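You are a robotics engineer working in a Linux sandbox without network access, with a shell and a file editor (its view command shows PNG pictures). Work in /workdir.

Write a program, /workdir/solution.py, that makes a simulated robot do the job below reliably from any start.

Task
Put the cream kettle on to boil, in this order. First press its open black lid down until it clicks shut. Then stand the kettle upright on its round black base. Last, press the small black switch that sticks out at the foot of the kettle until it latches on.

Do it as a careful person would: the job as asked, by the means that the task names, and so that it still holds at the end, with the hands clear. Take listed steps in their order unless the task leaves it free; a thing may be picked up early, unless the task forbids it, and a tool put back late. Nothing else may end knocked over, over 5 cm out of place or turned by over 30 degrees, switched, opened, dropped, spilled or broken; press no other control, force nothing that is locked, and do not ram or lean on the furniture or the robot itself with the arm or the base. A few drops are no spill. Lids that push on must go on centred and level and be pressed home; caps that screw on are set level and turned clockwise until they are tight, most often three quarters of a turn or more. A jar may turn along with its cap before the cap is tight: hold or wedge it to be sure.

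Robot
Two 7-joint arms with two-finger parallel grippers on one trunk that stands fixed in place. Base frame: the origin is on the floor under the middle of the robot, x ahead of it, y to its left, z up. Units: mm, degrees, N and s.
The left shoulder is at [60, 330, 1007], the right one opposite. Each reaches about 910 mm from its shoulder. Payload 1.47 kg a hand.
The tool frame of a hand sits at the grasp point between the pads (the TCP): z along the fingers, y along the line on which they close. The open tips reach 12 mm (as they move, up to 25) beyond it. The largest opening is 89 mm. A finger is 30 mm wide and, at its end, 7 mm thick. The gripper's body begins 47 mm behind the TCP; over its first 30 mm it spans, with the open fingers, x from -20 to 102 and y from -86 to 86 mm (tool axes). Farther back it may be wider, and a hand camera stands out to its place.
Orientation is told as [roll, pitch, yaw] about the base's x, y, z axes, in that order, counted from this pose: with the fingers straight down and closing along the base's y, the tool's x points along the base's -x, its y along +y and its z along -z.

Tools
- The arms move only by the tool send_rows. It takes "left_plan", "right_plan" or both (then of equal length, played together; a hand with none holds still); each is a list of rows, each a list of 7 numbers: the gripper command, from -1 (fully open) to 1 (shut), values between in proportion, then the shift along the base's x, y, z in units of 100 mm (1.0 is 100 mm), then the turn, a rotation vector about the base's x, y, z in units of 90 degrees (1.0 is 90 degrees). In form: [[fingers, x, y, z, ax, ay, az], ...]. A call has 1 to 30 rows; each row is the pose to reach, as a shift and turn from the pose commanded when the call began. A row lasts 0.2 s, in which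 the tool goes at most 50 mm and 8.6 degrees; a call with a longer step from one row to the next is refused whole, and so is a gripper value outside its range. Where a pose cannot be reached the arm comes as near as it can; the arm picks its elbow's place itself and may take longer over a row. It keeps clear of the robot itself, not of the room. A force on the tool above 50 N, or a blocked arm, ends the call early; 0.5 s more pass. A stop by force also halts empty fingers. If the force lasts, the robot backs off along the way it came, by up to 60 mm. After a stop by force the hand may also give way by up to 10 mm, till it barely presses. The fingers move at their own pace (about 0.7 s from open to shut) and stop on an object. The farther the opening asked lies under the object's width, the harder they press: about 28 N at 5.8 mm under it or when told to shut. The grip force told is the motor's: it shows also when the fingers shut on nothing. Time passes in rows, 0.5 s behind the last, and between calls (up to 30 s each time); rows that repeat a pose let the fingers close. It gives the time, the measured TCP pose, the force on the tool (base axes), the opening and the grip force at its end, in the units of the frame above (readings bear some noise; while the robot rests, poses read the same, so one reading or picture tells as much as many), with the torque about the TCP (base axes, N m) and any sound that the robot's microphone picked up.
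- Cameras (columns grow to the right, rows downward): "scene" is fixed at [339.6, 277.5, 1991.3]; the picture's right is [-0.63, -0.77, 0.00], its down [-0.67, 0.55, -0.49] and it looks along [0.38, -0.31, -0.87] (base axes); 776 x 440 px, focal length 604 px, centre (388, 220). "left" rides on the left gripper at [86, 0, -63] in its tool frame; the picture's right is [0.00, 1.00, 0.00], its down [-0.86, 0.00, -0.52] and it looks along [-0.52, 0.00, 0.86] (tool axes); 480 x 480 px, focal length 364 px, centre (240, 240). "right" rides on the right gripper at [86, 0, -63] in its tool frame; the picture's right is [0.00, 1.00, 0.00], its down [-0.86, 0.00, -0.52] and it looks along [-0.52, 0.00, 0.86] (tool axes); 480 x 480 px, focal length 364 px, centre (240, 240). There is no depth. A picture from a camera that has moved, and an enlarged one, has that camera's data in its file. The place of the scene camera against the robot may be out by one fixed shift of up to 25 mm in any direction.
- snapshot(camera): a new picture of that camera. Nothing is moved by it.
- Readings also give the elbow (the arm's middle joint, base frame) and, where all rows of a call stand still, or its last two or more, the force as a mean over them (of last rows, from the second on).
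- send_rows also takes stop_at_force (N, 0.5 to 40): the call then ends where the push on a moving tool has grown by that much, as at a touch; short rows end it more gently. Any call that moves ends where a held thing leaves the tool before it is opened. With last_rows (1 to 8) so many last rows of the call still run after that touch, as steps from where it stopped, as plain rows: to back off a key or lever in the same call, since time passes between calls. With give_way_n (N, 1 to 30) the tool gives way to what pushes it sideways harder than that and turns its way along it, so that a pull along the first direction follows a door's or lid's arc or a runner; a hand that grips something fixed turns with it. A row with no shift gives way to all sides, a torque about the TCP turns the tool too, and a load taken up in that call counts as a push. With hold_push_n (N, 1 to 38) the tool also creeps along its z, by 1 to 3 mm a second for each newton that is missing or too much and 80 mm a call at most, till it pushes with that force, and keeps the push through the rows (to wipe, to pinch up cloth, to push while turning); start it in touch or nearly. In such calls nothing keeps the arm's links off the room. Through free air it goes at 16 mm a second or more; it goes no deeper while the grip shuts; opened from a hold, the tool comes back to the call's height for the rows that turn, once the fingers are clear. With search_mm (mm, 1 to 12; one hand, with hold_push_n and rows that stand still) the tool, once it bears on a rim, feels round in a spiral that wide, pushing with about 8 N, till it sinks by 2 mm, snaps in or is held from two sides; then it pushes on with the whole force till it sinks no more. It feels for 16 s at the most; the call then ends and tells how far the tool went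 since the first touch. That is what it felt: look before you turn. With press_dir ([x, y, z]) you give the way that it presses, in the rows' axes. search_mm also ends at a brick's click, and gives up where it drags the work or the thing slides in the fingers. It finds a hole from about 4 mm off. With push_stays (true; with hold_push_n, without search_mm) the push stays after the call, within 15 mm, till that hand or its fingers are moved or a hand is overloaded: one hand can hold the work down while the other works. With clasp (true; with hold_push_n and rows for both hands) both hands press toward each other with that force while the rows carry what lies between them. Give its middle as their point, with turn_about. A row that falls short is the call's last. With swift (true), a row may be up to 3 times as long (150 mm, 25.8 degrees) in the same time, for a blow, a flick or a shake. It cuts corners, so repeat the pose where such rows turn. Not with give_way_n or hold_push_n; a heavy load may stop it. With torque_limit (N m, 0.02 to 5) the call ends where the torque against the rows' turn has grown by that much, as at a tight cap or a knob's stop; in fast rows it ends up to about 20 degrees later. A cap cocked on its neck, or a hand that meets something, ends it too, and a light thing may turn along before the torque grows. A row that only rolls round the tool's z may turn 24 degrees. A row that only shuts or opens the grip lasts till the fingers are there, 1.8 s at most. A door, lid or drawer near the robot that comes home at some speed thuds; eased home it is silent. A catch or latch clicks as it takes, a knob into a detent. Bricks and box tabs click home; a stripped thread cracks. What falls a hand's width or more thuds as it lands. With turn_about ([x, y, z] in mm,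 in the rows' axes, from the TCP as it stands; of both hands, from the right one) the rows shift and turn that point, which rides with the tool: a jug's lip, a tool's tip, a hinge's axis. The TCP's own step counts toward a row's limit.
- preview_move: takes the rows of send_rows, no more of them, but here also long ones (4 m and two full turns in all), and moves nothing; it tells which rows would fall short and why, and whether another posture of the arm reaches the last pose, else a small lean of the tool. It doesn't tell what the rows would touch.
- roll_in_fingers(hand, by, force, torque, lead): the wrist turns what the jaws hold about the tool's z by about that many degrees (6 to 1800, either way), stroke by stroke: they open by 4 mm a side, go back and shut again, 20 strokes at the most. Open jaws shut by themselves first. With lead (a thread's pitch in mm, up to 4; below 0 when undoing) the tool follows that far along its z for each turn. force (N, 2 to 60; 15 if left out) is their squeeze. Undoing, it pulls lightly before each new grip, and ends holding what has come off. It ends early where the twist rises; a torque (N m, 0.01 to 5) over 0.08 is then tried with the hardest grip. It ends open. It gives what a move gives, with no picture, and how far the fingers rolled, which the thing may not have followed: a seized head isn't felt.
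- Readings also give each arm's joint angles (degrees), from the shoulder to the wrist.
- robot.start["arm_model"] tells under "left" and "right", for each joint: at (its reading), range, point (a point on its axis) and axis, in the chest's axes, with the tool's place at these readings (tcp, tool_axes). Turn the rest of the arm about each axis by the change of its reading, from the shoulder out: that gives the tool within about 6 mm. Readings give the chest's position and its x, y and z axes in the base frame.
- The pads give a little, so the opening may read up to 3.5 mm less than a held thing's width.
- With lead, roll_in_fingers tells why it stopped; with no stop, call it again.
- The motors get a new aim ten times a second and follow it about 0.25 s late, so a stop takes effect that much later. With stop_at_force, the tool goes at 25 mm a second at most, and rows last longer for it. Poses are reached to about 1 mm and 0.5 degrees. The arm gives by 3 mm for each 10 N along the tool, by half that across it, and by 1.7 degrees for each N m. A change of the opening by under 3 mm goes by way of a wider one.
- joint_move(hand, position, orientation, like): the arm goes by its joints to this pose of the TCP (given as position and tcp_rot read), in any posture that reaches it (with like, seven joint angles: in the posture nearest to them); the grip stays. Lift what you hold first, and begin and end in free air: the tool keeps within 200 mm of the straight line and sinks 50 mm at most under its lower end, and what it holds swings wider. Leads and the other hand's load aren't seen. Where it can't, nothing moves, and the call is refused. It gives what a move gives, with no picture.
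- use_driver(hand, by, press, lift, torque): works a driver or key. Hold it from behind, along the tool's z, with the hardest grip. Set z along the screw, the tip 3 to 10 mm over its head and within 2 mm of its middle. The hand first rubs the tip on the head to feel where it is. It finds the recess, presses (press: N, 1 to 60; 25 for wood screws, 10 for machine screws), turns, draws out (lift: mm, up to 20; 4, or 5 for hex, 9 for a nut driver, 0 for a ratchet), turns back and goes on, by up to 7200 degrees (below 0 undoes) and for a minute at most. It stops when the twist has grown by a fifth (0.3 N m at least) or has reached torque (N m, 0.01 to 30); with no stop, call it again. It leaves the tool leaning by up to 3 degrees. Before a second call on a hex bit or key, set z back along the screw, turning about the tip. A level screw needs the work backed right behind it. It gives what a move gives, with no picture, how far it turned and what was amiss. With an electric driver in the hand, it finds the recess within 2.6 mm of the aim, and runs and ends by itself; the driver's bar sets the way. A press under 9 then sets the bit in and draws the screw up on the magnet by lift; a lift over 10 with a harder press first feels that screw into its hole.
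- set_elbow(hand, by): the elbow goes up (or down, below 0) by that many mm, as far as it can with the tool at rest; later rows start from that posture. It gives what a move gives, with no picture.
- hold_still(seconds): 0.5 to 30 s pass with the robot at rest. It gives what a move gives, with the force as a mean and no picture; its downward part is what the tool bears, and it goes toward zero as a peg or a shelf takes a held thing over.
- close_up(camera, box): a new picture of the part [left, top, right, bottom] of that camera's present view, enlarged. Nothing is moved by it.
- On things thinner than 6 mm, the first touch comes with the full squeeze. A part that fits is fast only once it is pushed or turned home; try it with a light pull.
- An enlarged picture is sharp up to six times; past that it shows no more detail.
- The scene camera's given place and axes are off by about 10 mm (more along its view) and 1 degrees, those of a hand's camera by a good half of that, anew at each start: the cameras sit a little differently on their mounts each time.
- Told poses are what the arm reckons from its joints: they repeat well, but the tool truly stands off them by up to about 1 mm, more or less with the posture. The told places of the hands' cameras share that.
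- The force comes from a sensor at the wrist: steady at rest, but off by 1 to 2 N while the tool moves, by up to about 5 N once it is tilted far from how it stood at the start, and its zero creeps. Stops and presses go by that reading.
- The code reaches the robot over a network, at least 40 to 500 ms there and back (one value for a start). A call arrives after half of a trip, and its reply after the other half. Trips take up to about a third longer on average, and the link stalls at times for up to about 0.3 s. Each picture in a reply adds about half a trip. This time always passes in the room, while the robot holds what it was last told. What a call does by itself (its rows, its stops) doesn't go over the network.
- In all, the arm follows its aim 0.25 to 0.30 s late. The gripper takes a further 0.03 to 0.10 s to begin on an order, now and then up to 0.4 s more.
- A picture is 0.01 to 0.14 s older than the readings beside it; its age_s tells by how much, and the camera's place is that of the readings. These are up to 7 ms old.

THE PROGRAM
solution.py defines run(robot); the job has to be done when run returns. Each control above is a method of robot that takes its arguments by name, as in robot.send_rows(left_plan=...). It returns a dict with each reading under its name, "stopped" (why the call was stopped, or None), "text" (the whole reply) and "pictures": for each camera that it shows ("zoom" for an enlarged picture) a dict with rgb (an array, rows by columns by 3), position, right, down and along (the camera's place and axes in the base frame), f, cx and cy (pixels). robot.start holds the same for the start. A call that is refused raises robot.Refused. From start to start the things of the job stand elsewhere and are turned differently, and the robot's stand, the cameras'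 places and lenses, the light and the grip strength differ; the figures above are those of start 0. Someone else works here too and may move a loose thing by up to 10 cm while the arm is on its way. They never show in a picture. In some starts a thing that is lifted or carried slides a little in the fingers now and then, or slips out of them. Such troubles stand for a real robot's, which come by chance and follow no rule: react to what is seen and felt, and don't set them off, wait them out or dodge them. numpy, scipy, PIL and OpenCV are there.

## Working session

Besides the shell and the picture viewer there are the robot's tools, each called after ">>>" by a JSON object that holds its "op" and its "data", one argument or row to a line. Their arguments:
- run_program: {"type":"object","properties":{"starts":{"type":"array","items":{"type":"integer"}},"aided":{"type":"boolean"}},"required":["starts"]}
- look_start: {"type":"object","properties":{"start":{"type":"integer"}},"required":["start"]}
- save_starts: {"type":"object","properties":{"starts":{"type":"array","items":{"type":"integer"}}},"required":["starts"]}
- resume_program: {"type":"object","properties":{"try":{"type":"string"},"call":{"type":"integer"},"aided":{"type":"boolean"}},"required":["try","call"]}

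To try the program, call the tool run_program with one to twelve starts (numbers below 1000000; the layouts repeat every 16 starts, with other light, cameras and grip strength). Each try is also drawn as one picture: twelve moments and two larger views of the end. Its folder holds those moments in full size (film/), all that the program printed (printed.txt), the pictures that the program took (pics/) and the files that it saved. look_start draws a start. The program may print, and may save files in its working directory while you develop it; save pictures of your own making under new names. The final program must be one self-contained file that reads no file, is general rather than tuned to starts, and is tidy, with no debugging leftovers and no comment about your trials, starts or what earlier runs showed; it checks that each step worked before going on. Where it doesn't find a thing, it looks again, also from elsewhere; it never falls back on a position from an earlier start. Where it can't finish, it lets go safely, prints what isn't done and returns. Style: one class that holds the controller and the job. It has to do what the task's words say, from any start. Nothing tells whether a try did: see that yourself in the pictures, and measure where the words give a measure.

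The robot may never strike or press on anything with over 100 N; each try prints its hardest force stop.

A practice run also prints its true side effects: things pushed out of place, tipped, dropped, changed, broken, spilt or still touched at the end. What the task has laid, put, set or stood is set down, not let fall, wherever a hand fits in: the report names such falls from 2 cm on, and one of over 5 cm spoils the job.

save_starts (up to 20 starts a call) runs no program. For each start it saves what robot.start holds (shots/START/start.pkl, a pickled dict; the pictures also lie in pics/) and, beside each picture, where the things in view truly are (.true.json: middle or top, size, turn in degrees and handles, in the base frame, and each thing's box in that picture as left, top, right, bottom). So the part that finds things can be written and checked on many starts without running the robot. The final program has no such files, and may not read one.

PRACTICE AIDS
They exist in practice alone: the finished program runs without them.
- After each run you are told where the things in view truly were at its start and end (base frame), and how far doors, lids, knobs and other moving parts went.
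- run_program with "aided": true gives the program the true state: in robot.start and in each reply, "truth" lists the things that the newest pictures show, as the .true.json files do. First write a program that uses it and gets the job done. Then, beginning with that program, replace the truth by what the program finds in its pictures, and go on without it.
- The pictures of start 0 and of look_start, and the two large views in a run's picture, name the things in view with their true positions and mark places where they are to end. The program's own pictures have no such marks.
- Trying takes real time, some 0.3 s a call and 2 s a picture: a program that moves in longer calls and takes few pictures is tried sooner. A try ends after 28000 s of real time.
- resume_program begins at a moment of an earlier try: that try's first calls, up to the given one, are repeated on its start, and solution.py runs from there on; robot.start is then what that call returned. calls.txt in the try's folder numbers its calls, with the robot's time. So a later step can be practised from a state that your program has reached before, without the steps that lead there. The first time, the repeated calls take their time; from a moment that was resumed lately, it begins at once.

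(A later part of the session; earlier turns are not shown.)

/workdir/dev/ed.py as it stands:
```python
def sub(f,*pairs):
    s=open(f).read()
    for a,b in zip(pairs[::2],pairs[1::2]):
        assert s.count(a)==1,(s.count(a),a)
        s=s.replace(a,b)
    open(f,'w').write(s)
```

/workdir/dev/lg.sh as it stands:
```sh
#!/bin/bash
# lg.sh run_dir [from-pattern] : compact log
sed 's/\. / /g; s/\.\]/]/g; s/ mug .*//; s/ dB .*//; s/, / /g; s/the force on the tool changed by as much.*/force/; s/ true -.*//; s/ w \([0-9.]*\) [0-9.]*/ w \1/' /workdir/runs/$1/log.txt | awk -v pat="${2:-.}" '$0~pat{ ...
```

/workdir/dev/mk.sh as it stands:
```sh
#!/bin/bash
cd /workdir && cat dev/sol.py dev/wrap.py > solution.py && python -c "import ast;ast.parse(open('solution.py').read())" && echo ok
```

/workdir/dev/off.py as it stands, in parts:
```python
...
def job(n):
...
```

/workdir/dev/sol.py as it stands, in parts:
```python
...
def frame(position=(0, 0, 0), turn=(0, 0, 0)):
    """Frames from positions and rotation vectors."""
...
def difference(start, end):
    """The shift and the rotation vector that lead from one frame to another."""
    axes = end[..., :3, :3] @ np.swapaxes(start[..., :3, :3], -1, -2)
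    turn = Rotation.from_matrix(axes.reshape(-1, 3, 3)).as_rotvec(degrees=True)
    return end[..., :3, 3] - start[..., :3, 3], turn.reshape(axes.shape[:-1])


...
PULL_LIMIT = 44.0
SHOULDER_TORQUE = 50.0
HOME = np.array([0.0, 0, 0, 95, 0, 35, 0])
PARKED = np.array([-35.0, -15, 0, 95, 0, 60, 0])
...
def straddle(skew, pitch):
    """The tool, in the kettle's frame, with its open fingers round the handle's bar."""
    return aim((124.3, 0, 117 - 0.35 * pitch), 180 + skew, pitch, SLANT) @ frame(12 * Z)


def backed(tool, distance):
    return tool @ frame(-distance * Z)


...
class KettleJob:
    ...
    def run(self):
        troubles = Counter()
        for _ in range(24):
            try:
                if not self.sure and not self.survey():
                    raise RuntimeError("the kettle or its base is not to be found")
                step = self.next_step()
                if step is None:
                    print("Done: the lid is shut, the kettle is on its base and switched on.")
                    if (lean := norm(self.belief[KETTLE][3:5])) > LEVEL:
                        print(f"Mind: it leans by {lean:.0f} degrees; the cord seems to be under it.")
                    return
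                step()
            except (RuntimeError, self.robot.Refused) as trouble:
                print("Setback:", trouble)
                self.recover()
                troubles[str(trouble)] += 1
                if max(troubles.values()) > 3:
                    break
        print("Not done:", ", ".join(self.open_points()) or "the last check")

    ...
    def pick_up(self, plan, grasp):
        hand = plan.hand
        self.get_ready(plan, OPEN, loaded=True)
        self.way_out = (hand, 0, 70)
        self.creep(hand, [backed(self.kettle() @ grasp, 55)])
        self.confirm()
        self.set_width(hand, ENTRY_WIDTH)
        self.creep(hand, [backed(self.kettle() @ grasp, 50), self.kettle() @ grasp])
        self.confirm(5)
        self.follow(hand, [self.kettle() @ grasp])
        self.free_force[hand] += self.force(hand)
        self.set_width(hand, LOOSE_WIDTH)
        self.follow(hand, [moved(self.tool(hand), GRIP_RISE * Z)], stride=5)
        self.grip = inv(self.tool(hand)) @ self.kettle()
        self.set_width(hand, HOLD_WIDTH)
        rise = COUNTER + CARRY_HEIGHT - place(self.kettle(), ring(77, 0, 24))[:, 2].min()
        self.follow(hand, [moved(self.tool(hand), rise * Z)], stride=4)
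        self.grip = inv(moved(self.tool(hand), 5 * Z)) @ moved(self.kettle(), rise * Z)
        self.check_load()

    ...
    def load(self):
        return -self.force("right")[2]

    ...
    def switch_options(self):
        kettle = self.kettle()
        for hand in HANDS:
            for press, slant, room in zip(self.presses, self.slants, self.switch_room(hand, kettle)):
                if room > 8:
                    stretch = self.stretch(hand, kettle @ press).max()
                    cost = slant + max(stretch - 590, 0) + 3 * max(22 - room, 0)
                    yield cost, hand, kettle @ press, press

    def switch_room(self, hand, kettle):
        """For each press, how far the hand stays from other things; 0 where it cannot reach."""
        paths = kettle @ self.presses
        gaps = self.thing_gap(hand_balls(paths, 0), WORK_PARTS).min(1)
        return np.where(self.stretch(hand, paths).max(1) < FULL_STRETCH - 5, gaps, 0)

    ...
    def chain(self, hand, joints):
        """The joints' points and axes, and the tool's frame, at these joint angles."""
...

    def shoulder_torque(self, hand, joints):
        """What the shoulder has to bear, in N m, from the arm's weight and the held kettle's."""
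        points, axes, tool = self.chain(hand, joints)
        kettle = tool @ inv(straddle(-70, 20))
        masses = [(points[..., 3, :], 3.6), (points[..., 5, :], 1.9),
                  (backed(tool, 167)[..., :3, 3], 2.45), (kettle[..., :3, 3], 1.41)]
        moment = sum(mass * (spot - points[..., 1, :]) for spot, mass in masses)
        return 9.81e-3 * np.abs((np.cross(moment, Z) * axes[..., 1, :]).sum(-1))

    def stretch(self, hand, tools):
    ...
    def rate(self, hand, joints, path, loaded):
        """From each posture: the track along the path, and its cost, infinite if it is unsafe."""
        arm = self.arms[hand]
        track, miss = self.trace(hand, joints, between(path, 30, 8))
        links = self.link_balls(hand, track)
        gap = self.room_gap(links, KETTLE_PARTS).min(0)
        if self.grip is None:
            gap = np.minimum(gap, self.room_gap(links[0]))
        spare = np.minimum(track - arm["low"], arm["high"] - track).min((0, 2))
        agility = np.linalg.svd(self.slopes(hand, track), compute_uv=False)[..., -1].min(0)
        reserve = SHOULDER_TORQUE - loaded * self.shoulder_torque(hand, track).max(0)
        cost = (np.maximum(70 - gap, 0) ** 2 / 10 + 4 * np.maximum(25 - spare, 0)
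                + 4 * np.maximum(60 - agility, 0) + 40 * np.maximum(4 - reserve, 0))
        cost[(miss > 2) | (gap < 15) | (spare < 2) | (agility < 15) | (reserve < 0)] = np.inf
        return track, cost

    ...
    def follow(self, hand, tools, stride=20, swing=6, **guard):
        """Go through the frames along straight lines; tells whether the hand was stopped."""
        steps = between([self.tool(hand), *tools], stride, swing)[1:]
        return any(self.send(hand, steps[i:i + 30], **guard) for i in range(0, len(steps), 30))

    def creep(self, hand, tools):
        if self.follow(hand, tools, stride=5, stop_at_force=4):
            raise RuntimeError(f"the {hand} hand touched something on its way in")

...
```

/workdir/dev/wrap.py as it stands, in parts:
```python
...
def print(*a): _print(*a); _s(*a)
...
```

```bash
cd /workdir/runs/044_start169602 && ls && grep -n "^4[4-9] \|^5[01] \|^8[1-6] \|^11[5-9] \|^12[01] " log.txt | cut -c1-420; grep -n "^ *\(46\|50\|51\)[ .:]" calls.txt | cut -c1-900; cat /workdir/dev/wrap.py | head -80
```

```text
calls.txt
film
film.png
log.txt
look_00.pkl
look_01.pkl
look_02.pkl
look_03.pkl
look_04.pkl
look_05.pkl
look_06.pkl
look_07.pkl
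look_08.pkl
look_09.pkl
look_10.pkl
look_11.pkl
look_12.pkl
look_13.pkl
look_14.pkl
look_15.pkl
look_16.pkl
look_17.pkl
look_18.pkl
look_19.pkl
look_20.pkl
look_21.pkl
look_22.pkl
look_23.pkl
look_24.pkl
look_25.pkl
look_26.pkl
pics
printed.txt
solution.py
21:44 pick_up r t 107.6 [647. -85. 1026.] F [-0.6, 0.4, 2.2] w 68.0 0.0
22:45 set_width r t 109.8 [647. -86. 1026.] F [0.8, 0.5, 3.2] w 56.4 5.2 gap 100 agil 112 tq 23.2
23:46 pick_up r t 112.7 [647. -82. 1038.] F [-0.5, 0.4, -12.1] w 56.4 5.4 gap 118 agil 112 tq 23.5
25:50 glide r t 119.5 [640. -78. 1040.] F [-0.3, 0.7, -11.8] w 56.8 7.9 gap 115 agil 112 tq 22.6 ['stopped in row 3 (right hand): the arm was blocked; the commanded pose is n']
27:51 put_down r t 122.1 [639. -78. 1032.] F [-0.3, 0.7, -6.6] w 56.4 8.2 gap 100 agil 111 tq 22.3 ['stopped in row 9 (right hand): the force on the tool changed by as much as ']
47:81 pick_up r t 174.1 [638. -77. 1038.] F [-0.7, 0.2, -11.7] w 57.1 8.1 gap 117 agil 113 tq 22.7
49:85 glide r t 179.9 [633. -72. 1041.] F [-0.5, 0.5, -11.9] w 57.1 8.7 gap 116 agil 113 tq 22.5 ['stopped in row 3 (right hand): the arm was blocked; the commanded pose is n']
51:86 put_down r t 183.0 [634. -72. 1027.] F [-0.8, 1.4, -5.7] w 57.1 8.7 gap 100 agil 113 tq 22.3 ['stopped in row 11 (right hand): the force on the tool changed by as much as']
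70:115 set_width r t 231.3 [634. -72. 1026.] F [-0.1, 0.7, 2.7] w 57.1 10.9 gap 99 agil 112 tq 21.8
71:116 pick_up r t 235.1 [634. -72. 1062.] F [-0.5, 0.0, -11.9] w 57.1 6.8 gap 134 agil 113 tq 21.7
73:120 glide r t 240.5 [634. -72. 1064.] F [-0.9, 0.1, -11.7] w 57.1 6.6 gap 136 agil 113 tq 21.6
74:121 glide r t 243.6 [732. -138. 1064.] F [-0.7, 0.1, -11.2] w 57.1 8.5 gap 133 agil 105 tq 27.8
46:46 112.7 s send_rows
50:50 119.5 s send_rows
51:51 122.1 s send_rows


import pickle, time, sys
np.set_printoptions(suppress=True, precision=1, linewidth=220)
_print = print
def _s(*a):
    with open('log.txt', 'a') as f: f.write(' '.join(' '.join(str(x) for x in a).split()).replace('[ ','[').replace(' ]',']') + '\n')
def print(*a): _print(*a); _s(*a)
class Logged(KettleJob):
    n = 0; nl = 0; truth = None; views = []; T = {}; fits = []
    def call(self, control, **a):
        if control == 'joint_move': j0 = self.joints(a['hand'])
        try: res = super().call(control, **a); r = self.readings
        except self.robot.Refused as e:
            _s('  REFUSED', control, e); raise
        except RuntimeError as e:
            self.n += 1; _s('  LEANT', self.n, control, [l for l in self.readings['text'].splitlines() if 'leant' in l]); raise
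        self.n += 1
        h = a.get('hand') or ('left' if 'left_plan' in a else 'right')
        extra = [l[:75] for l in r['text'].split('\n') if not l.startswith(('left_', 'right_', 'chest', 'time', 'left joints', 'right joints', 'stops so')) and l.strip()]
        if control == 'joint_move':
            d = np.abs(self.joints(h) - a['like']).max()
            e = norm(self.chain(h, np.array(a['like']))[0][3] - self.chain(h, self.joints(h))[0][3])
            if d > 8 or extra: _s('  jm', self.n, h[0], 'off', round(d), 'elbow', round(e), 'from', j0.round(), 'want', np.round(a['like']), 'got', self.joints(h).round(), extra)
        else:
            f = sys._getframe(1)
            while f.f_code.co_name in ('send', 'follow', '<genexpr>', 'creep'): f = f.f_back
            if f.f_code.co_name != 'leg' or extra: _s(' ', self.n, f.f_code.co_name, h[0], 't', r['time'], self.tool(h)[:3, 3].round(), 'F', r[h + '_ft_force'], 'w', r[h + '_width'], r[h + '_finger_force'], (self.quality(h, self.joints(h)[None]) if self.grip is not None or control == 'set_elbow' else ''), a.get('by', ''), extra or '')
        return res
    def view(self, camera):
        snap = self.robot.snapshot; me = self
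        class R:
            def snapshot(s, camera):
                o = snap(camera=camera); me.n += 1
                for t in o.get('truth', []): me.T[t['name']] = t
                return o
        if camera == 'left': self.T = {}; self.views = []
        r, self.robot = self.robot, R()
        try: v = super().view(camera)
        finally: self.robot = r
        self.views.append(v)
        return v
    def refine(self, *a, **k):
        f = super().refine(*a, **k); self.fits.append(f); return f
    def report(self, tag):
        T = self.T; s = ''
        if all(k in T for k in ('kettle', 'kettle lid', 'kettle switch')):
            A = np.array([[31.5, 0, 98], [124.2, 0, 113], [61, 0, 199], [36, -62.4, 22]]); B = np.array([T['kettle']['centre'], T['kettle']['handles'][0], T['kettle lid']['pivot'], T['kettle switch']['pivot']])
            R = Rotation.align_vectors(B - B.mean(0), A - A.mean(0))[0]; t = np.array(self.as_numbers(frame(B.mean(0) - R.apply(A.mean(0)), R.as_rotvec(degrees=True))))
            d = self.belief[KETTLE] - t; d[5] = wrapped(d[5]); s = f"err {d} true {T['kettle lid']['now']} {T['kettle switch']['now']}"
        if 'kettle base' in T:
            b = T['kettle base']; s += f" dB {self.belief[BASE] - (b.get('top') or b['centre'])[:2]}"
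        f = [x for x in self.fits if x.belief is self.belief] or self.fits[-1:]
        _s(tag, self.nl, 'K', self.belief[KETTLE], self.belief[24:26], 'off', round(self.off_base(), 1), 'ag', *['%.2f' % agreement(f[0], p) for p in (KETTLE_PARTS, ['handle'], ['lid'], ['switch'], ['base'])], 'fits', len(self.fits), s, 'mug', None if self.mug is None else np.round([*self.mug[:2, 3], bearing(self.mug[:3, 0])]))
    def logged(self, tag, fn):
        self.fits = []; before = (self.belief.copy(), self.covariance.copy(), None if self.grip is None else self.tool('right') @ self.grip)
        try: return fn()
        finally:
            if self.fits:
                self.report(tag)
                pickle.dump(([tuple(v) for v in self.views], before, self.belief, self.fits[-1].belief), open(f'look_{self.nl:02d}.pkl', 'wb')); self.nl += 1
    def quality(self, h, track):
        return 'gap %.0f agil %.0f tq %.1f' % (self.room_gap(self.link_balls(h, track), KETTLE_PARTS).min(), np.linalg.svd(self.slopes(h, track), compute_uv=False)[..., -1].min(), self.shoulder_torque(h, track).max())
    def route(self, hand, posture):
        r = super().route(hand, posture)
        if not r: _s('NOROUTE', hand, self.joints(hand), posture, self.joints(OTHER[hand]), self.width)
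        return r
    def look(self): self.logged('LOOK', super().look)
    def survey(self):
        r = self.logged('SURVEY', super().survey); _s('cams', self.cameras, 'base', self.belief[BASE], 'cord', self.wary_of_cord, [round(100 * line_on_dish(v, self.belief)) for v in self.views]); return r
    def best_plan(self, width, options, loaded=False):
        p = super().best_plan(width, options, loaded)
        if p is None: _s('PLAN none'); return p
        c = p.choice
        if loaded: c = (round(wrapped(bearing(c[0][:3, 2]) - 180)), round(-np.degrees(np.arcsin(c[0][2, 2]))), round(c[1]))
        elif isinstance(c, np.ndarray): c = [bearing(p.path[1][:3, 2]), -np.degrees(np.arcsin(c[1][2, 2])), self.thing_gap(hand_balls(p.path, 0), WORK_PARTS).min()]
        elif np.ndim(c[0]): c = np.array(self.as_numbers(self.kettle() @ c[2]))
        f = sys._getframe(1); f = f.f_back if f.f_code.co_name == 'choose' else f
        _s('PLAN', f.f_code.co_name, p.hand, np.round(c), p.track[0].round(), p.track[-4].round(), self.quality(p.hand, p.track)); return p
def run(robot):
```

```bash
cd /workdir/dev && ./lg.sh 044_start161604 . 190 | grep -B14 -A14 "Setback"
```

```text
LOOK 9 K [633.2 139.9 909.7 -0 -0 -11] [-0.2 1.8] off 458.6 ag 0.96 0.98 0.84 0.93 0.95 fits 1
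68 shove l t 159.7 [748 162 1084] F [0.8 -0.5 -0.3] w 0.0
LOOK 10 K [633.2 139.8 910 -0 -0 -11] [-0.3 1.7] off 458.2 ag 0.90 0.96 0.65 0.93 0.92 fits 1
72 shove l t 165.0 [736 97 1084] F [0.4 0.9 -2.0] w 0.0
73 shove l t 167.0 [746 109 1086] F [0.6 -0.3 -0.9] w 0.0
74 withdraw l t 171.3 [713 149 1159] F [0.5 -0.3 -0.8] w 0.0
LOOK 11 K [635.2 123.3 909.7 -0 -0 -29.8] [-0.3 2.6] off 444.7 ag 0.96 0.98 0.92 0.91 0.95 fits 1
PLAN bring_to_base right [-75 28 -20] [40 38 -43 77 91 73 -57] [50 69 -75 75 69 21 38] gap 34 agil 60 tq 45.4
84 set_width l t 191.4 [496 420 1289] F [0.7 -0.7 -1.0] w 88.9
LOOK 12 K [635.9 123.1 910 -0 -0 -29.8] [-1.2 0.4] off 445.2 ag 0.91 0.84 0.90 0.93 0.93 fits 1
90 pick_up r t 200.0 [734 24 1037] F [0.0 -1.0 -0.5] w 88.9
LOOK 13 K [635.9 123 909.9 -0 -0 -29.9] [-0.9 -0.4] off 445.1 ag 0.88 0.78 0.88 0.87 0.93 fits 1
94 set_width r t 203.5 [734 24 1037] F [-0.1 -0.3 -0.4] w 80.1
95 pick_up r t 206.9 [746 70 1014] F [-0.4 -0.4 -0.6] w 80.1 ['stopped in row 12 (right hand): force
Setback: the right hand touched something on its way in
96 withdraw r t 210.4 [730 10 1046] F [-0.4 -0.3 -0.6] w 80.1
LOOK 14 K [636 123.3 909.9 0 -0 -29.5] [-1 0.4] off 445.2 ag 0.88 0.81 0.89 0.88 0.93 fits 1
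PLAN bring_to_base right [-75 28 -20] [39 38 -42 76 90 73 -57] [49 69 -75 75 68 20 39] gap 35 agil 59 tq 45.7
101 set_width r t 219.1 [723 -21 1063] F [-0.3 -0.1 -0.4] w 88.9
LOOK 15 K [635.8 122.9 910 -0 0 -29.4] [-1.1 1] off 445.4 ag 0.92 0.88 0.90 0.93 0.93 fits 1
105 pick_up r t 224.4 [734 25 1037] F [-0.3 -0.3 -0.4] w 88.9
LOOK 16 K [635.8 122.9 910 -0 0 -29.5] [-0.9 -0.4] off 445.1 ag 0.88 0.80 0.88 0.87 0.93 fits 1
109 set_width r t 228.1 [734 25 1037] F [-0.5 -0.3 -0.2] w 80.1
110 pick_up r t 231.4 [747 71 1011] F [-0.1 -1.2 -0.4] w 80.1
LOOK 17 K [636.3 123.6 909.9 -0 -0 -29.2] [-0.5 -0.6] off 445.1 ag 0.86 0.61 0.83 0.87 0.94 fits 1
114 pick_up r t 234.4 [747 73 1012] F [-0.4 -2.2 -0.3] w 80.1
115 set_width r t 235.9 [747 74 1012] F [-1.2 -1.5 -0.7] w 67.9
116 pick_up r t 237.2 [747 74 1023] F [-1.1 -1.1 -1.8] w 67.5
117 set_width r t 238.7 [748 74 1024] F [1.1 -1.2 -0.5] w 58.8 gap 120 agil 76 tq 46.0
```

```bash
cd /workdir/dev && cat off.py | head -40; python - <<'E'
import pickle
s=pickle.load(open('/workdir/shots/2/start.pkl','rb'))
m=s['arm_model']['right']
for k in m: print(k, m[k])
E
grep -h "blocked" /workdir/runs/*/log.txt | wc -l; grep -l "blocked" /workdir/runs/*/log.txt
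```

```text
"""offline: plan on the true places of the 16 layouts"""
import sys,time,pickle,json,glob
from sol import *
class Fake:
    Refused=KeyError
def job(n):
    f=Fake(); f.start=pickle.load(open(f'../shots/{n}/start.pkl','rb')); j=KettleJob(f)
    T={}
    for p in glob.glob(f'../shots/{n}/pics/*.true.json'):
        for t in json.load(open(p))['things']: T[t['name']]=t
    k=T['kettle']; a=np.radians(k['yaw']); b=T['kettle base']; b=b.get('top') or b['centre']
    j.belief[KETTLE]=[k['centre'][0]-31.5*np.cos(a),k['centre'][1]-31.5*np.sin(a),910,0,0,k['yaw']]; j.belief[BASE]=b[:2]; j.found=j.sure=True
    j.mug=upright((*MUG.get(n,(594,-288)),910),70)
    j.wary_of_cord=n in(7,13)
    return j
MUG={13:(594,-238),3:(644,-288),8:(644,-288),4:(594,-338),12:(594,-338)}
def ql(j,p): return 'gap %.0f ag %.0f tq %.1f' % (j.room_gap(j.link_balls(p.hand, p.track), KETTLE_PARTS).min(), np.linalg.svd(j.slopes(p.hand, p.track), compute_uv=False)[..., -1].min(), j.shoulder_torque(p.hand, p.track).max())
if __name__=='__main__':
  for n in map(int,sys.argv[1:]):
    j=job(n); t=time.time(); s=f"{n} {j.belief[KETTLE][[0,1,5]].round()}"
    p=j.choose('lid',0,j.lid_options()); s+=f" lid {p.hand[0]}"; j.belief[LID]=0
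    while j.base_too_far():
        j.pulls.append(np.zeros(3))
        try: q=j.choose('b',0,j.pull_options())
        except RuntimeError: s+=' NOPULL'; continue
        d=q.path[2,:3,3]-q.path[1,:3,3]
        if j.wary_of_cord: w=np.array([-.84,.545,0]); d=w*(d@w)
        j.pulls[-1]=d; j.belief[BASE]+=d[:2]; s+=f" | pull {np.round(q.choice)} {d[:2].round()} {ql(j,q)[:-8]}"
    for i in range(4):
        p=j.best_plan(80,j.carry_options(True),True)
        q=None if p else j.best_plan(0,j.shove_options())
        if not q: s+='' if p else ' HARD'; p=p or j.choose('h',80,j.carry_options(),True); break
        else:
            j.belief[KETTLE]=j.as_numbers(j.kettle()@q.choice[2]); s+=f" | shove {q.hand[0]} {j.belief[KETTLE][[0,1,5]].round()}"
    g,h=p.choice; skew=wrapped(bearing(g[:3,2])-180); st=j.stretch('right',j.chain('right',p.track)[2])
    s+=f" | skew {skew:.0f} p {-np.degrees(np.arcsin(g[2,2])):.0f} h {h:.0f} str {st.max():.0f} q {p.track[0].round()} {p.track[-4].round()} {ql(j,p)}"
    j.belief[KETTLE]=[*j.belief[BASE],927,0,0,h-180-skew]
    p=j.choose('sw',0,j.switch_options()); s+=f" sw {np.round([bearing(p.path[1][:3, 2]), -np.degrees(np.arcsin(p.choice[1][2, 2])), j.thing_gap(hand_balls(p.path, 0), WORK_PARTS).min()])} {ql(j,p)[:-8]} {time.time()-t:.0f}s"
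    print(' '.join(s.replace('. ',' ').replace('.]',']').split()).replace('[ ','['),flush=True)
at [49.57, -19.01, -6.77, 77.93, -2.51, 120.95, -138.06]
range [[-175.0, 175.0], [-116.0, 118.0], [-175.0, 175.0], [-3.0, 181.0], [-175.0, 175.0], [-95.0, 178.0], [-175.0, 175.0]]
point [[60.0, -330.0, 0.0], [60.0, -330.0, 0.0], [-1.9, -402.6, 277.0], [34.8, -369.1, 294.0], [226.3, -202.2, 536.4], [226.3, -202.2, 536.4], [282.8, -151.4, 439.4]]
axis [[0.0, 0.0, 1.0], [-0.7612, 0.6485, 0.0], [-0.2112, -0.2479, 0.9455], [-0.6837, 0.7288, 0.0384], [0.639, 0.5724, 0.5139], [-0.6676, 0.7445, 0.0008], [-0.0008, 0.0003, -1.0]]
slides [False, False, False, False, False, False, False]
tcp [282.7, -151.4, 289.6]
tool_axes [[-1.0, 0.0011, 0.0008], [0.0011, 1.0, 0.0003], [-0.0008, 0.0003, -1.0]]
7
/workdir/runs/013_start18/log.txt
/workdir/runs/018_start23/log.txt
/workdir/runs/022_start29/log.txt
/workdir/runs/023_start29/log.txt
/workdir/runs/044_start169602/log.txt
```

View /workdir/runs/044_start169602/film.png

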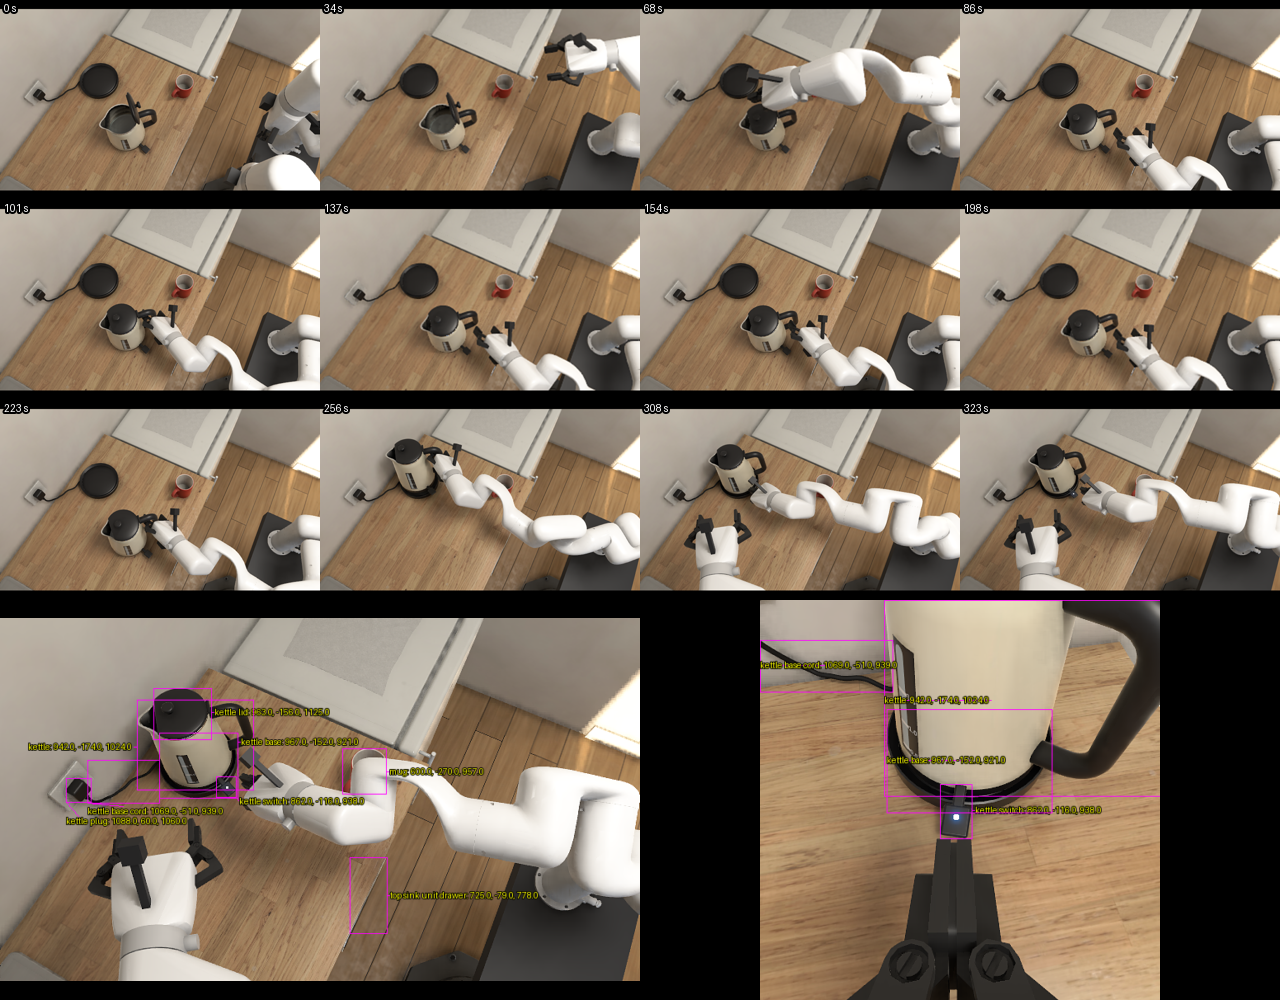

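```bash
cd /workdir/dev && cat > t.py <<'E'
import re,glob
from off import *
j=job(2)
def torques(self,hand,joints):
    points, axes, tool = self.chain(hand, joints)
    kettle = tool @ inv(straddle(-70, 20))
    masses = [(points[..., 3, :], 3.6,3), (points[..., 5, :], 1.9,5),
              (backed(tool, 167)[..., :3, 3], 2.45,7), (kettle[..., :3, 3], 1.41,7)]
    return np.array([9.81e-3*abs(np.cross(sum(m*(s-points[k]) for s,m,n in masses if k<n),Z)@axes[k]) for k in range(7)])
rows=[]
for f in sorted(glob.glob('../runs/0[34]*/log.txt')):
    for l in open(f):
        if l.startswith('PLAN bring_to_base right') and l.count('[')==3:
            g=re.findall(r'\[([^\]]*)\]',l)
            a,b=[np.array(x.split(),float) for x in g[1:]]
            if len(g[0].split())==3: rows.append((torques(j,'right',a),torques(j,'right',b),f.split('/')[2],a))
rows.sort(key=lambda r:-r[0][2])
np.set_printoptions(precision=1,suppress=True,linewidth=200)
for r in rows[:14]: print(r[2],r[3],r[0],r[1])
print(np.max([r[0] for r in rows],0),np.max([r[1] for r in rows],0),len(rows))
E
python t.py; for r in 013_start18 018_start23 022_start29 023_start29; do grep -h "blocked" ../runs/$r/log.txt | cut -c1-200; done
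```

```text
043_start19004 [ 75.  82. -99.  84.  29.  60. 119.] [ 0.  31.3 30.3  2.8  1.7  4.5  1.7] [ 0.  44.3 24.   8.2  1.5  5.4  1.5]
044_start169602 [ 117.   84. -101.  114.   35.   43.   91.] [ 0.  19.5 30.1  4.   0.1  5.   1.5] [ 0.  45.1 23.6  6.6  1.4  5.5  1.5]
044_start169602 [ 120.   82. -100.  116.   35.   40.   90.] [ 0.  18.7 30.   4.9  0.4  5.1  1.5] [ 0.  45.3 23.5  6.9  1.4  5.5  1.5]
040_start3026 [117.  78. -99. 114.  28.  41.  96.] [ 0.  18.9 29.8  6.4  0.2  4.8  1.5] [ 0.  42.6 24.8  9.5  1.7  5.4  1.5]
040_start3026 [118.  71. -96. 114.  16.  38. 104.] [ 0.  18.3 29.1  9.1  0.3  4.2  1.5] [ 0.  42.7 23.7 12.4  1.7  5.   1.5]
040_start3026 [118.  71. -96. 114.  16.  38. 103.] [ 0.  18.3 29.1  9.1  0.3  4.2  1.5] [ 0.  42.7 23.7 12.4  1.7  5.   1.5]
036_start3026 [119.  69. -96. 115.  12.  37. 106.] [ 0.  17.6 28.7 10.   0.4  4.   1.5] [ 0.  45.1 21.7 13.2  1.7  4.8  1.5]
038_start433335 [ 99.  65. -85. 104.  38.  15.  73.] [ 0.  25.9 28.5 11.3  2.2  6.   1.5] [ 0.  43.  23.5 12.   2.1  6.   1.5]
044_start169602 [119.  68. -96. 115.  12.  37. 106.] [ 0.  17.4 28.5 10.4  0.4  4.   1.5] [ 0.  42.9 23.  13.5  1.8  4.8  1.5]
035_start39 [-80. -64.  95. 105.  33.  14.  77.] [ 0.  25.4 28.3 11.7  2.3  5.8  1.5] [ 0.  44.8 23.4  9.1  1.5  5.3  1.5]
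036_start8071 [-80. -64.  95. 105.  32.  15.  78.] [ 0.  25.4 28.3 11.7  2.3  5.7  1.5] [ 0.  42.2 25.1  9.5  1.7  5.4  1.5]
039_start22007 [ 99.  61. -83. 105.  27.  12.  81.] [ 0.  25.7 27.4 13.   2.5  5.6  1.5] [ 0.  43.9 23.5 10.6  1.8  5.2  1.5]
044_start163214 [-32.  62.  81.  94. -62.  18.  41.] [ 0.  26.7 26.9 12.3  1.6  6.3  1.4] [ 0.  44.2 13.4 23.1  2.3  4.1  1.4]
043_start7062 [101.  60. -80.  99.  16.  14.  90.] [ 0.  28.8 26.8 13.8  2.5  5.1  1.5] [ 0.  38.2 18.6 19.7  3.1  5.8  1.5]
[ 0.  44.  30.3 25.7  6.2  6.4  1.7] [ 0.  47.2 26.3 25.8  4.1  6.3  1.5] 101
86 glide r t 151.9 [941. -271. 1048.] F [-0.2, -0.5, -10.5] w 59.7 14.8 ['stopped in row 3 (right hand): the arm was blocked; the commanded pose is n']
5 glide r t 118.6 [937. -234. 1061.] F [0.2, 0.3, -10.5] w 56.4 3.1 gap 56 agil 18 tq 52.8 ['stopped in row 19 (right hand): the arm was blocked; the commanded pose is ']
11 run r t 102.6 [918. -90. 972.] F [-0.5, 0.0, 0.1] w 0.0 18.8 ['the right forearm leant on something, up to 13 N', 'stopped in row 7 (right hand): the arm was blocked; the commanded pose is n']
10 run r t 108.9 [909. -85. 1003.] F [-0.2, 0.2, 0.1] w 0.0 18.2 ['the right forearm leant on something, up to 56 N', 'hardest press of base, trunk or arm so far: 56 N', 'stopped in row 12 (right hand
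14 run r t 116.4 [872. -69. 988.] F [-0.3, -0.3, -0.1] w 0.0 18.7 ['the right forearm leant on something, up to 53 N', 'hardest press of base, trunk or arm so far: 56 N', 'stopped in row 18 (right han
```

```bash
cd /workdir/dev && python - <<'E'
from ed import sub
sub('sol.py', 'SHOULDER_TORQUE = 50.0\n', 'JOINT_TORQUES = np.array([50.0, 50, 29.5, 29.5])\n',
'''    def shoulder_torque(self, hand, joints):
        """What the shoulder has to bear, in N m, from the arm's weight and the held kettle's."""
''','''    def torque_reserve(self, hand, joints):
        """What shoulder and elbow have to spare, in N m, under the arm's and the kettle's weight."""
''',
'''        moment = sum(mass * (spot - points[..., 1, :]) for spot, mass in masses)
        return 9.81e-3 * np.abs((np.cross(moment, Z) * axes[..., 1, :]).sum(-1))
''','''        moments = sum(mass * (spot[..., None, :] - points[..., :4, :]) for spot, mass in masses)
        torques = 9.81e-3 * np.abs((np.cross(moments, Z) * axes[..., :4, :]).sum(-1))
        return (JOINT_TORQUES - torques).min(-1)
''',
'''        reserve = SHOULDER_TORQUE - loaded * self.shoulder_torque(hand, track).max(0)
''','''        reserve = self.torque_reserve(hand, track).min(0) if loaded else np.inf
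''',
'''    def creep(self, hand, tools):
        if self.follow(hand, tools, stride=5, stop_at_force=4):
            raise''','''    def creep(self, hand, tools, slack=0):
        """Approach slowly; a touch is in order only within the slack of the last frame."""
        stopped = self.follow(hand, tools, stride=5, stop_at_force=4)
        if stopped and norm(difference(self.tool(hand), tools[-1])[0]) > slack:
            raise''',
'''[backed(self.kettle() @ grasp, 50), self.kettle() @ grasp])''','''[backed(self.kettle() @ grasp, 50), self.kettle() @ grasp], slack=6)''',
'''                        print(f"Mind: it leans by {lean:.0f} degrees; the cord seems to be under it.")
''','''                        print(f"Mind: it leans by {lean:.0f} degrees; the cord may be under it.")
''',
'''            for press, slant, room in zip(self.presses, self.slants, self.switch_room(hand, kettle)):
''','''            rooms = self.switch_room(hand, kettle)
            for press, slant, room in zip(self.presses, self.slants, rooms):
''',
'''"""What shoulder and elbow have to spare, in N m, under the arm's and the kettle's weight."""''',
'''"""The least torque, in N m, that shoulder and elbow have to spare with the kettle held."""''')
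E
sed -i "s/self.shoulder_torque(h, track).max()/self.torque_reserve(h, track).min()/" wrap.py; sed -i "s/j.shoulder_torque(p.hand, p.track).max()/j.torque_reserve(p.hand, p.track).min()/" off.py; grep -n shoulder_torque *.py | cut -c1-100; awk 'length>100{print FILENAME": "FNR": "length}' sol.py; python -m pyflakes sol.py 2>&1 | head; for c in $(grep -o "^[A-Z_]* =" sol.py | tr -d ' ='); do n=$(grep -cw $c sol.py); [ $n -lt 2 ] && echo unused $c; done; for c in $(grep -o "def [a-z_]*" sol.py | cut -c5-); do n=$(grep -cw $c sol.py); [ $n -lt 2 ] && echo unused $c; done; nproc; (for n in "0 1 2 3" "4 5 6 7" "8 9 10 11" "12 13 14 15"; do python off.py $n > off_$(echo $n | tr -d ' ').txt 2>&1 & done; wait); cat off_0123.txt off_4567.txt off_891011.txt off_12131415.txt | sed 's/ | pull [^|]*//g' | cut -c1-230
```

```text
t8.py:5:    q=np.array(q,float); print(q,np.linalg.svd(j.slopes('right',q),compute_uv=False),round(j
python3.13: No module named pyflakes
unused __init__
2
0 [703 164 -54] lid l | skew -75 p 23 h 9 str 586 q [49 27 -34 94 102 36 -60] [27 53 -42 67 105 22 -37] gap 25 ag 61 tq 4.1 sw [24 48 26] gap 47 ag 9 16s
1 [675 233 -130] lid l | skew -75 p 23 h -12 str 593 q [40 49 51 67 -99 105 150] [-36 47 42 75 -110 18 127] gap 76 ag 54 tq 5.2 sw [11 48 27] gap 46 ag 7 15s
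2 [724 9 -135] lid r | skew -75 p 23 h -31 str 615 q [118 40 -85 113 -35 43 138] [37 59 -50 61 -21 25 114] gap 48 ag 65 tq 2.9 sw [-16 34 116] gap 69 ag 7 12s
3 [739 99 174] lid l | shove r [739 99 -116] | skew -75 p 28 h 4 str 570 q [-20 27 77 108 -96 70 147] [-50 59 66 78 -91 19 83] gap 71 ag 58 tq 5.7 sw [59 41 15] gap 110 ag 8 22s
4 [760 250 -26] lid l | shove l [647 137 -26] | skew -82 p 28 h -20 str 619 q [-24 49 63 80 15 33 -28] [34 58 -51 68 25 11 63] gap 40 ag 60 tq 4.2 sw [-14 41 81] gap 61 ag 8 18s
5 [661 -45 172] lid l | shove r [661 -45 -118] | skew -82 p 28 h -31 str 630 q [-47 -63 75 139 28 21 79] [-135 -69 109 60 24 31 86] gap 61 ag 52 tq 2.4 sw [-9 41 105] gap 60 ag 8 24s
6 [738 233 -160] lid l | shove l [738 233 -90] | skew -75 p 23 h -9 str 572 q [8 24 35 98 -105 29 146] [-3 41 26 76 -101 30 138] gap 62 ag 74 tq 4.1 sw [6 41 101] gap 71 ag 6 22s
7 [790 120 -144] lid l| shove r [790 120 -104] | skew -75 p 23 h -29 str 624 q [96 46 -75 112 14 -3 78] [45 71 -70 59 16 25 94] gap 60 ag 59 tq 3.7 sw [-6 34 116] gap 58 ag 7 22s
8 [633 119 -59] lid r | skew -75 p 28 h -7 str 566 q [-55 57 89 114 -89 16 75] [-44 55 67 80 -108 33 111] gap 48 ag 56 tq 2.2 sw [-40 48 19] gap 91 ag 7 15s
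9 [765 149 -121] lid l | skew -75 p 23 h -16 str 557 q [20 28 40 92 -91 72 151] [-15 23 27 98 -106 29 150] gap 71 ag 77 tq 4.3 sw [-9 41 22] gap 70 ag 6 16s
10 [721 162 -121] lid r | skew -75 p 23 h -20 str 549 q [28 23 34 96 -86 73 153] [-9 32 17 85 -99 27 143] gap 60 ag 72 tq 3.9 sw [-21 41 47] gap 58 ag 8 14s
11 [766 121 -158] lid l| shove r [766 121 -103] | skew -75 p 23 h -28 str 606 q [101 44 -80 117 -1 -5 90] [53 63 -67 72 3 21 101] gap 61 ag 76 tq 5.2 sw [-5 41 127] gap 79 ag 8 33s
12 [636 64 -68] lid r | skew -75 p 28 h -20 str 610 q [-68 48 93 122 -100 14 95] [-27 60 64 66 -111 51 118] gap 54 ag 50 tq 3.9 sw [-13 41 105] gap 65 ag 8 14s
13 [629 152 -102] lid r| pull [203 -5 32] [-25 16] gap 32 ag 5 | skew -75 p 23 h -23 str 628 q [-46 -53 85 134 20 2 81] [-124 -69 109 64 16 25 94] gap 66 ag 55 tq 2.9 sw [0 34 122] gap 66 ag 7 49s
14 [649 228 -28] lid l | shove l [649 228 -53] | skew -75 p 28 h 1 str 583 q [-28 49 70 98 -65 8 59] [-15 43 29 74 -82 14 110] gap 39 ag 48 tq 4.8 sw [16 41 41] gap 52 ag 6 13s
15 [638 182 -174] lid l| shove r [638 182 -104] | skew -75 p 23 h -28 str 606 q [-50 -55 87 126 11 8 93] [-131 -67 112 66 12 22 96] gap 63 ag 76 tq 4.0 sw [-5 41 126] gap 79 ag 8 21s
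```

```bash
cd /workdir/dev && cp sol.py old/sol_v8.py && ./mk.sh && python -c "print([n%16 for n in (200002,201607,203213,204800,206401,208003,209609,211205,212808,214412)])"
```

```text
ok
[2, 7, 13, 0, 1, 3, 9, 5, 8, 12]
```

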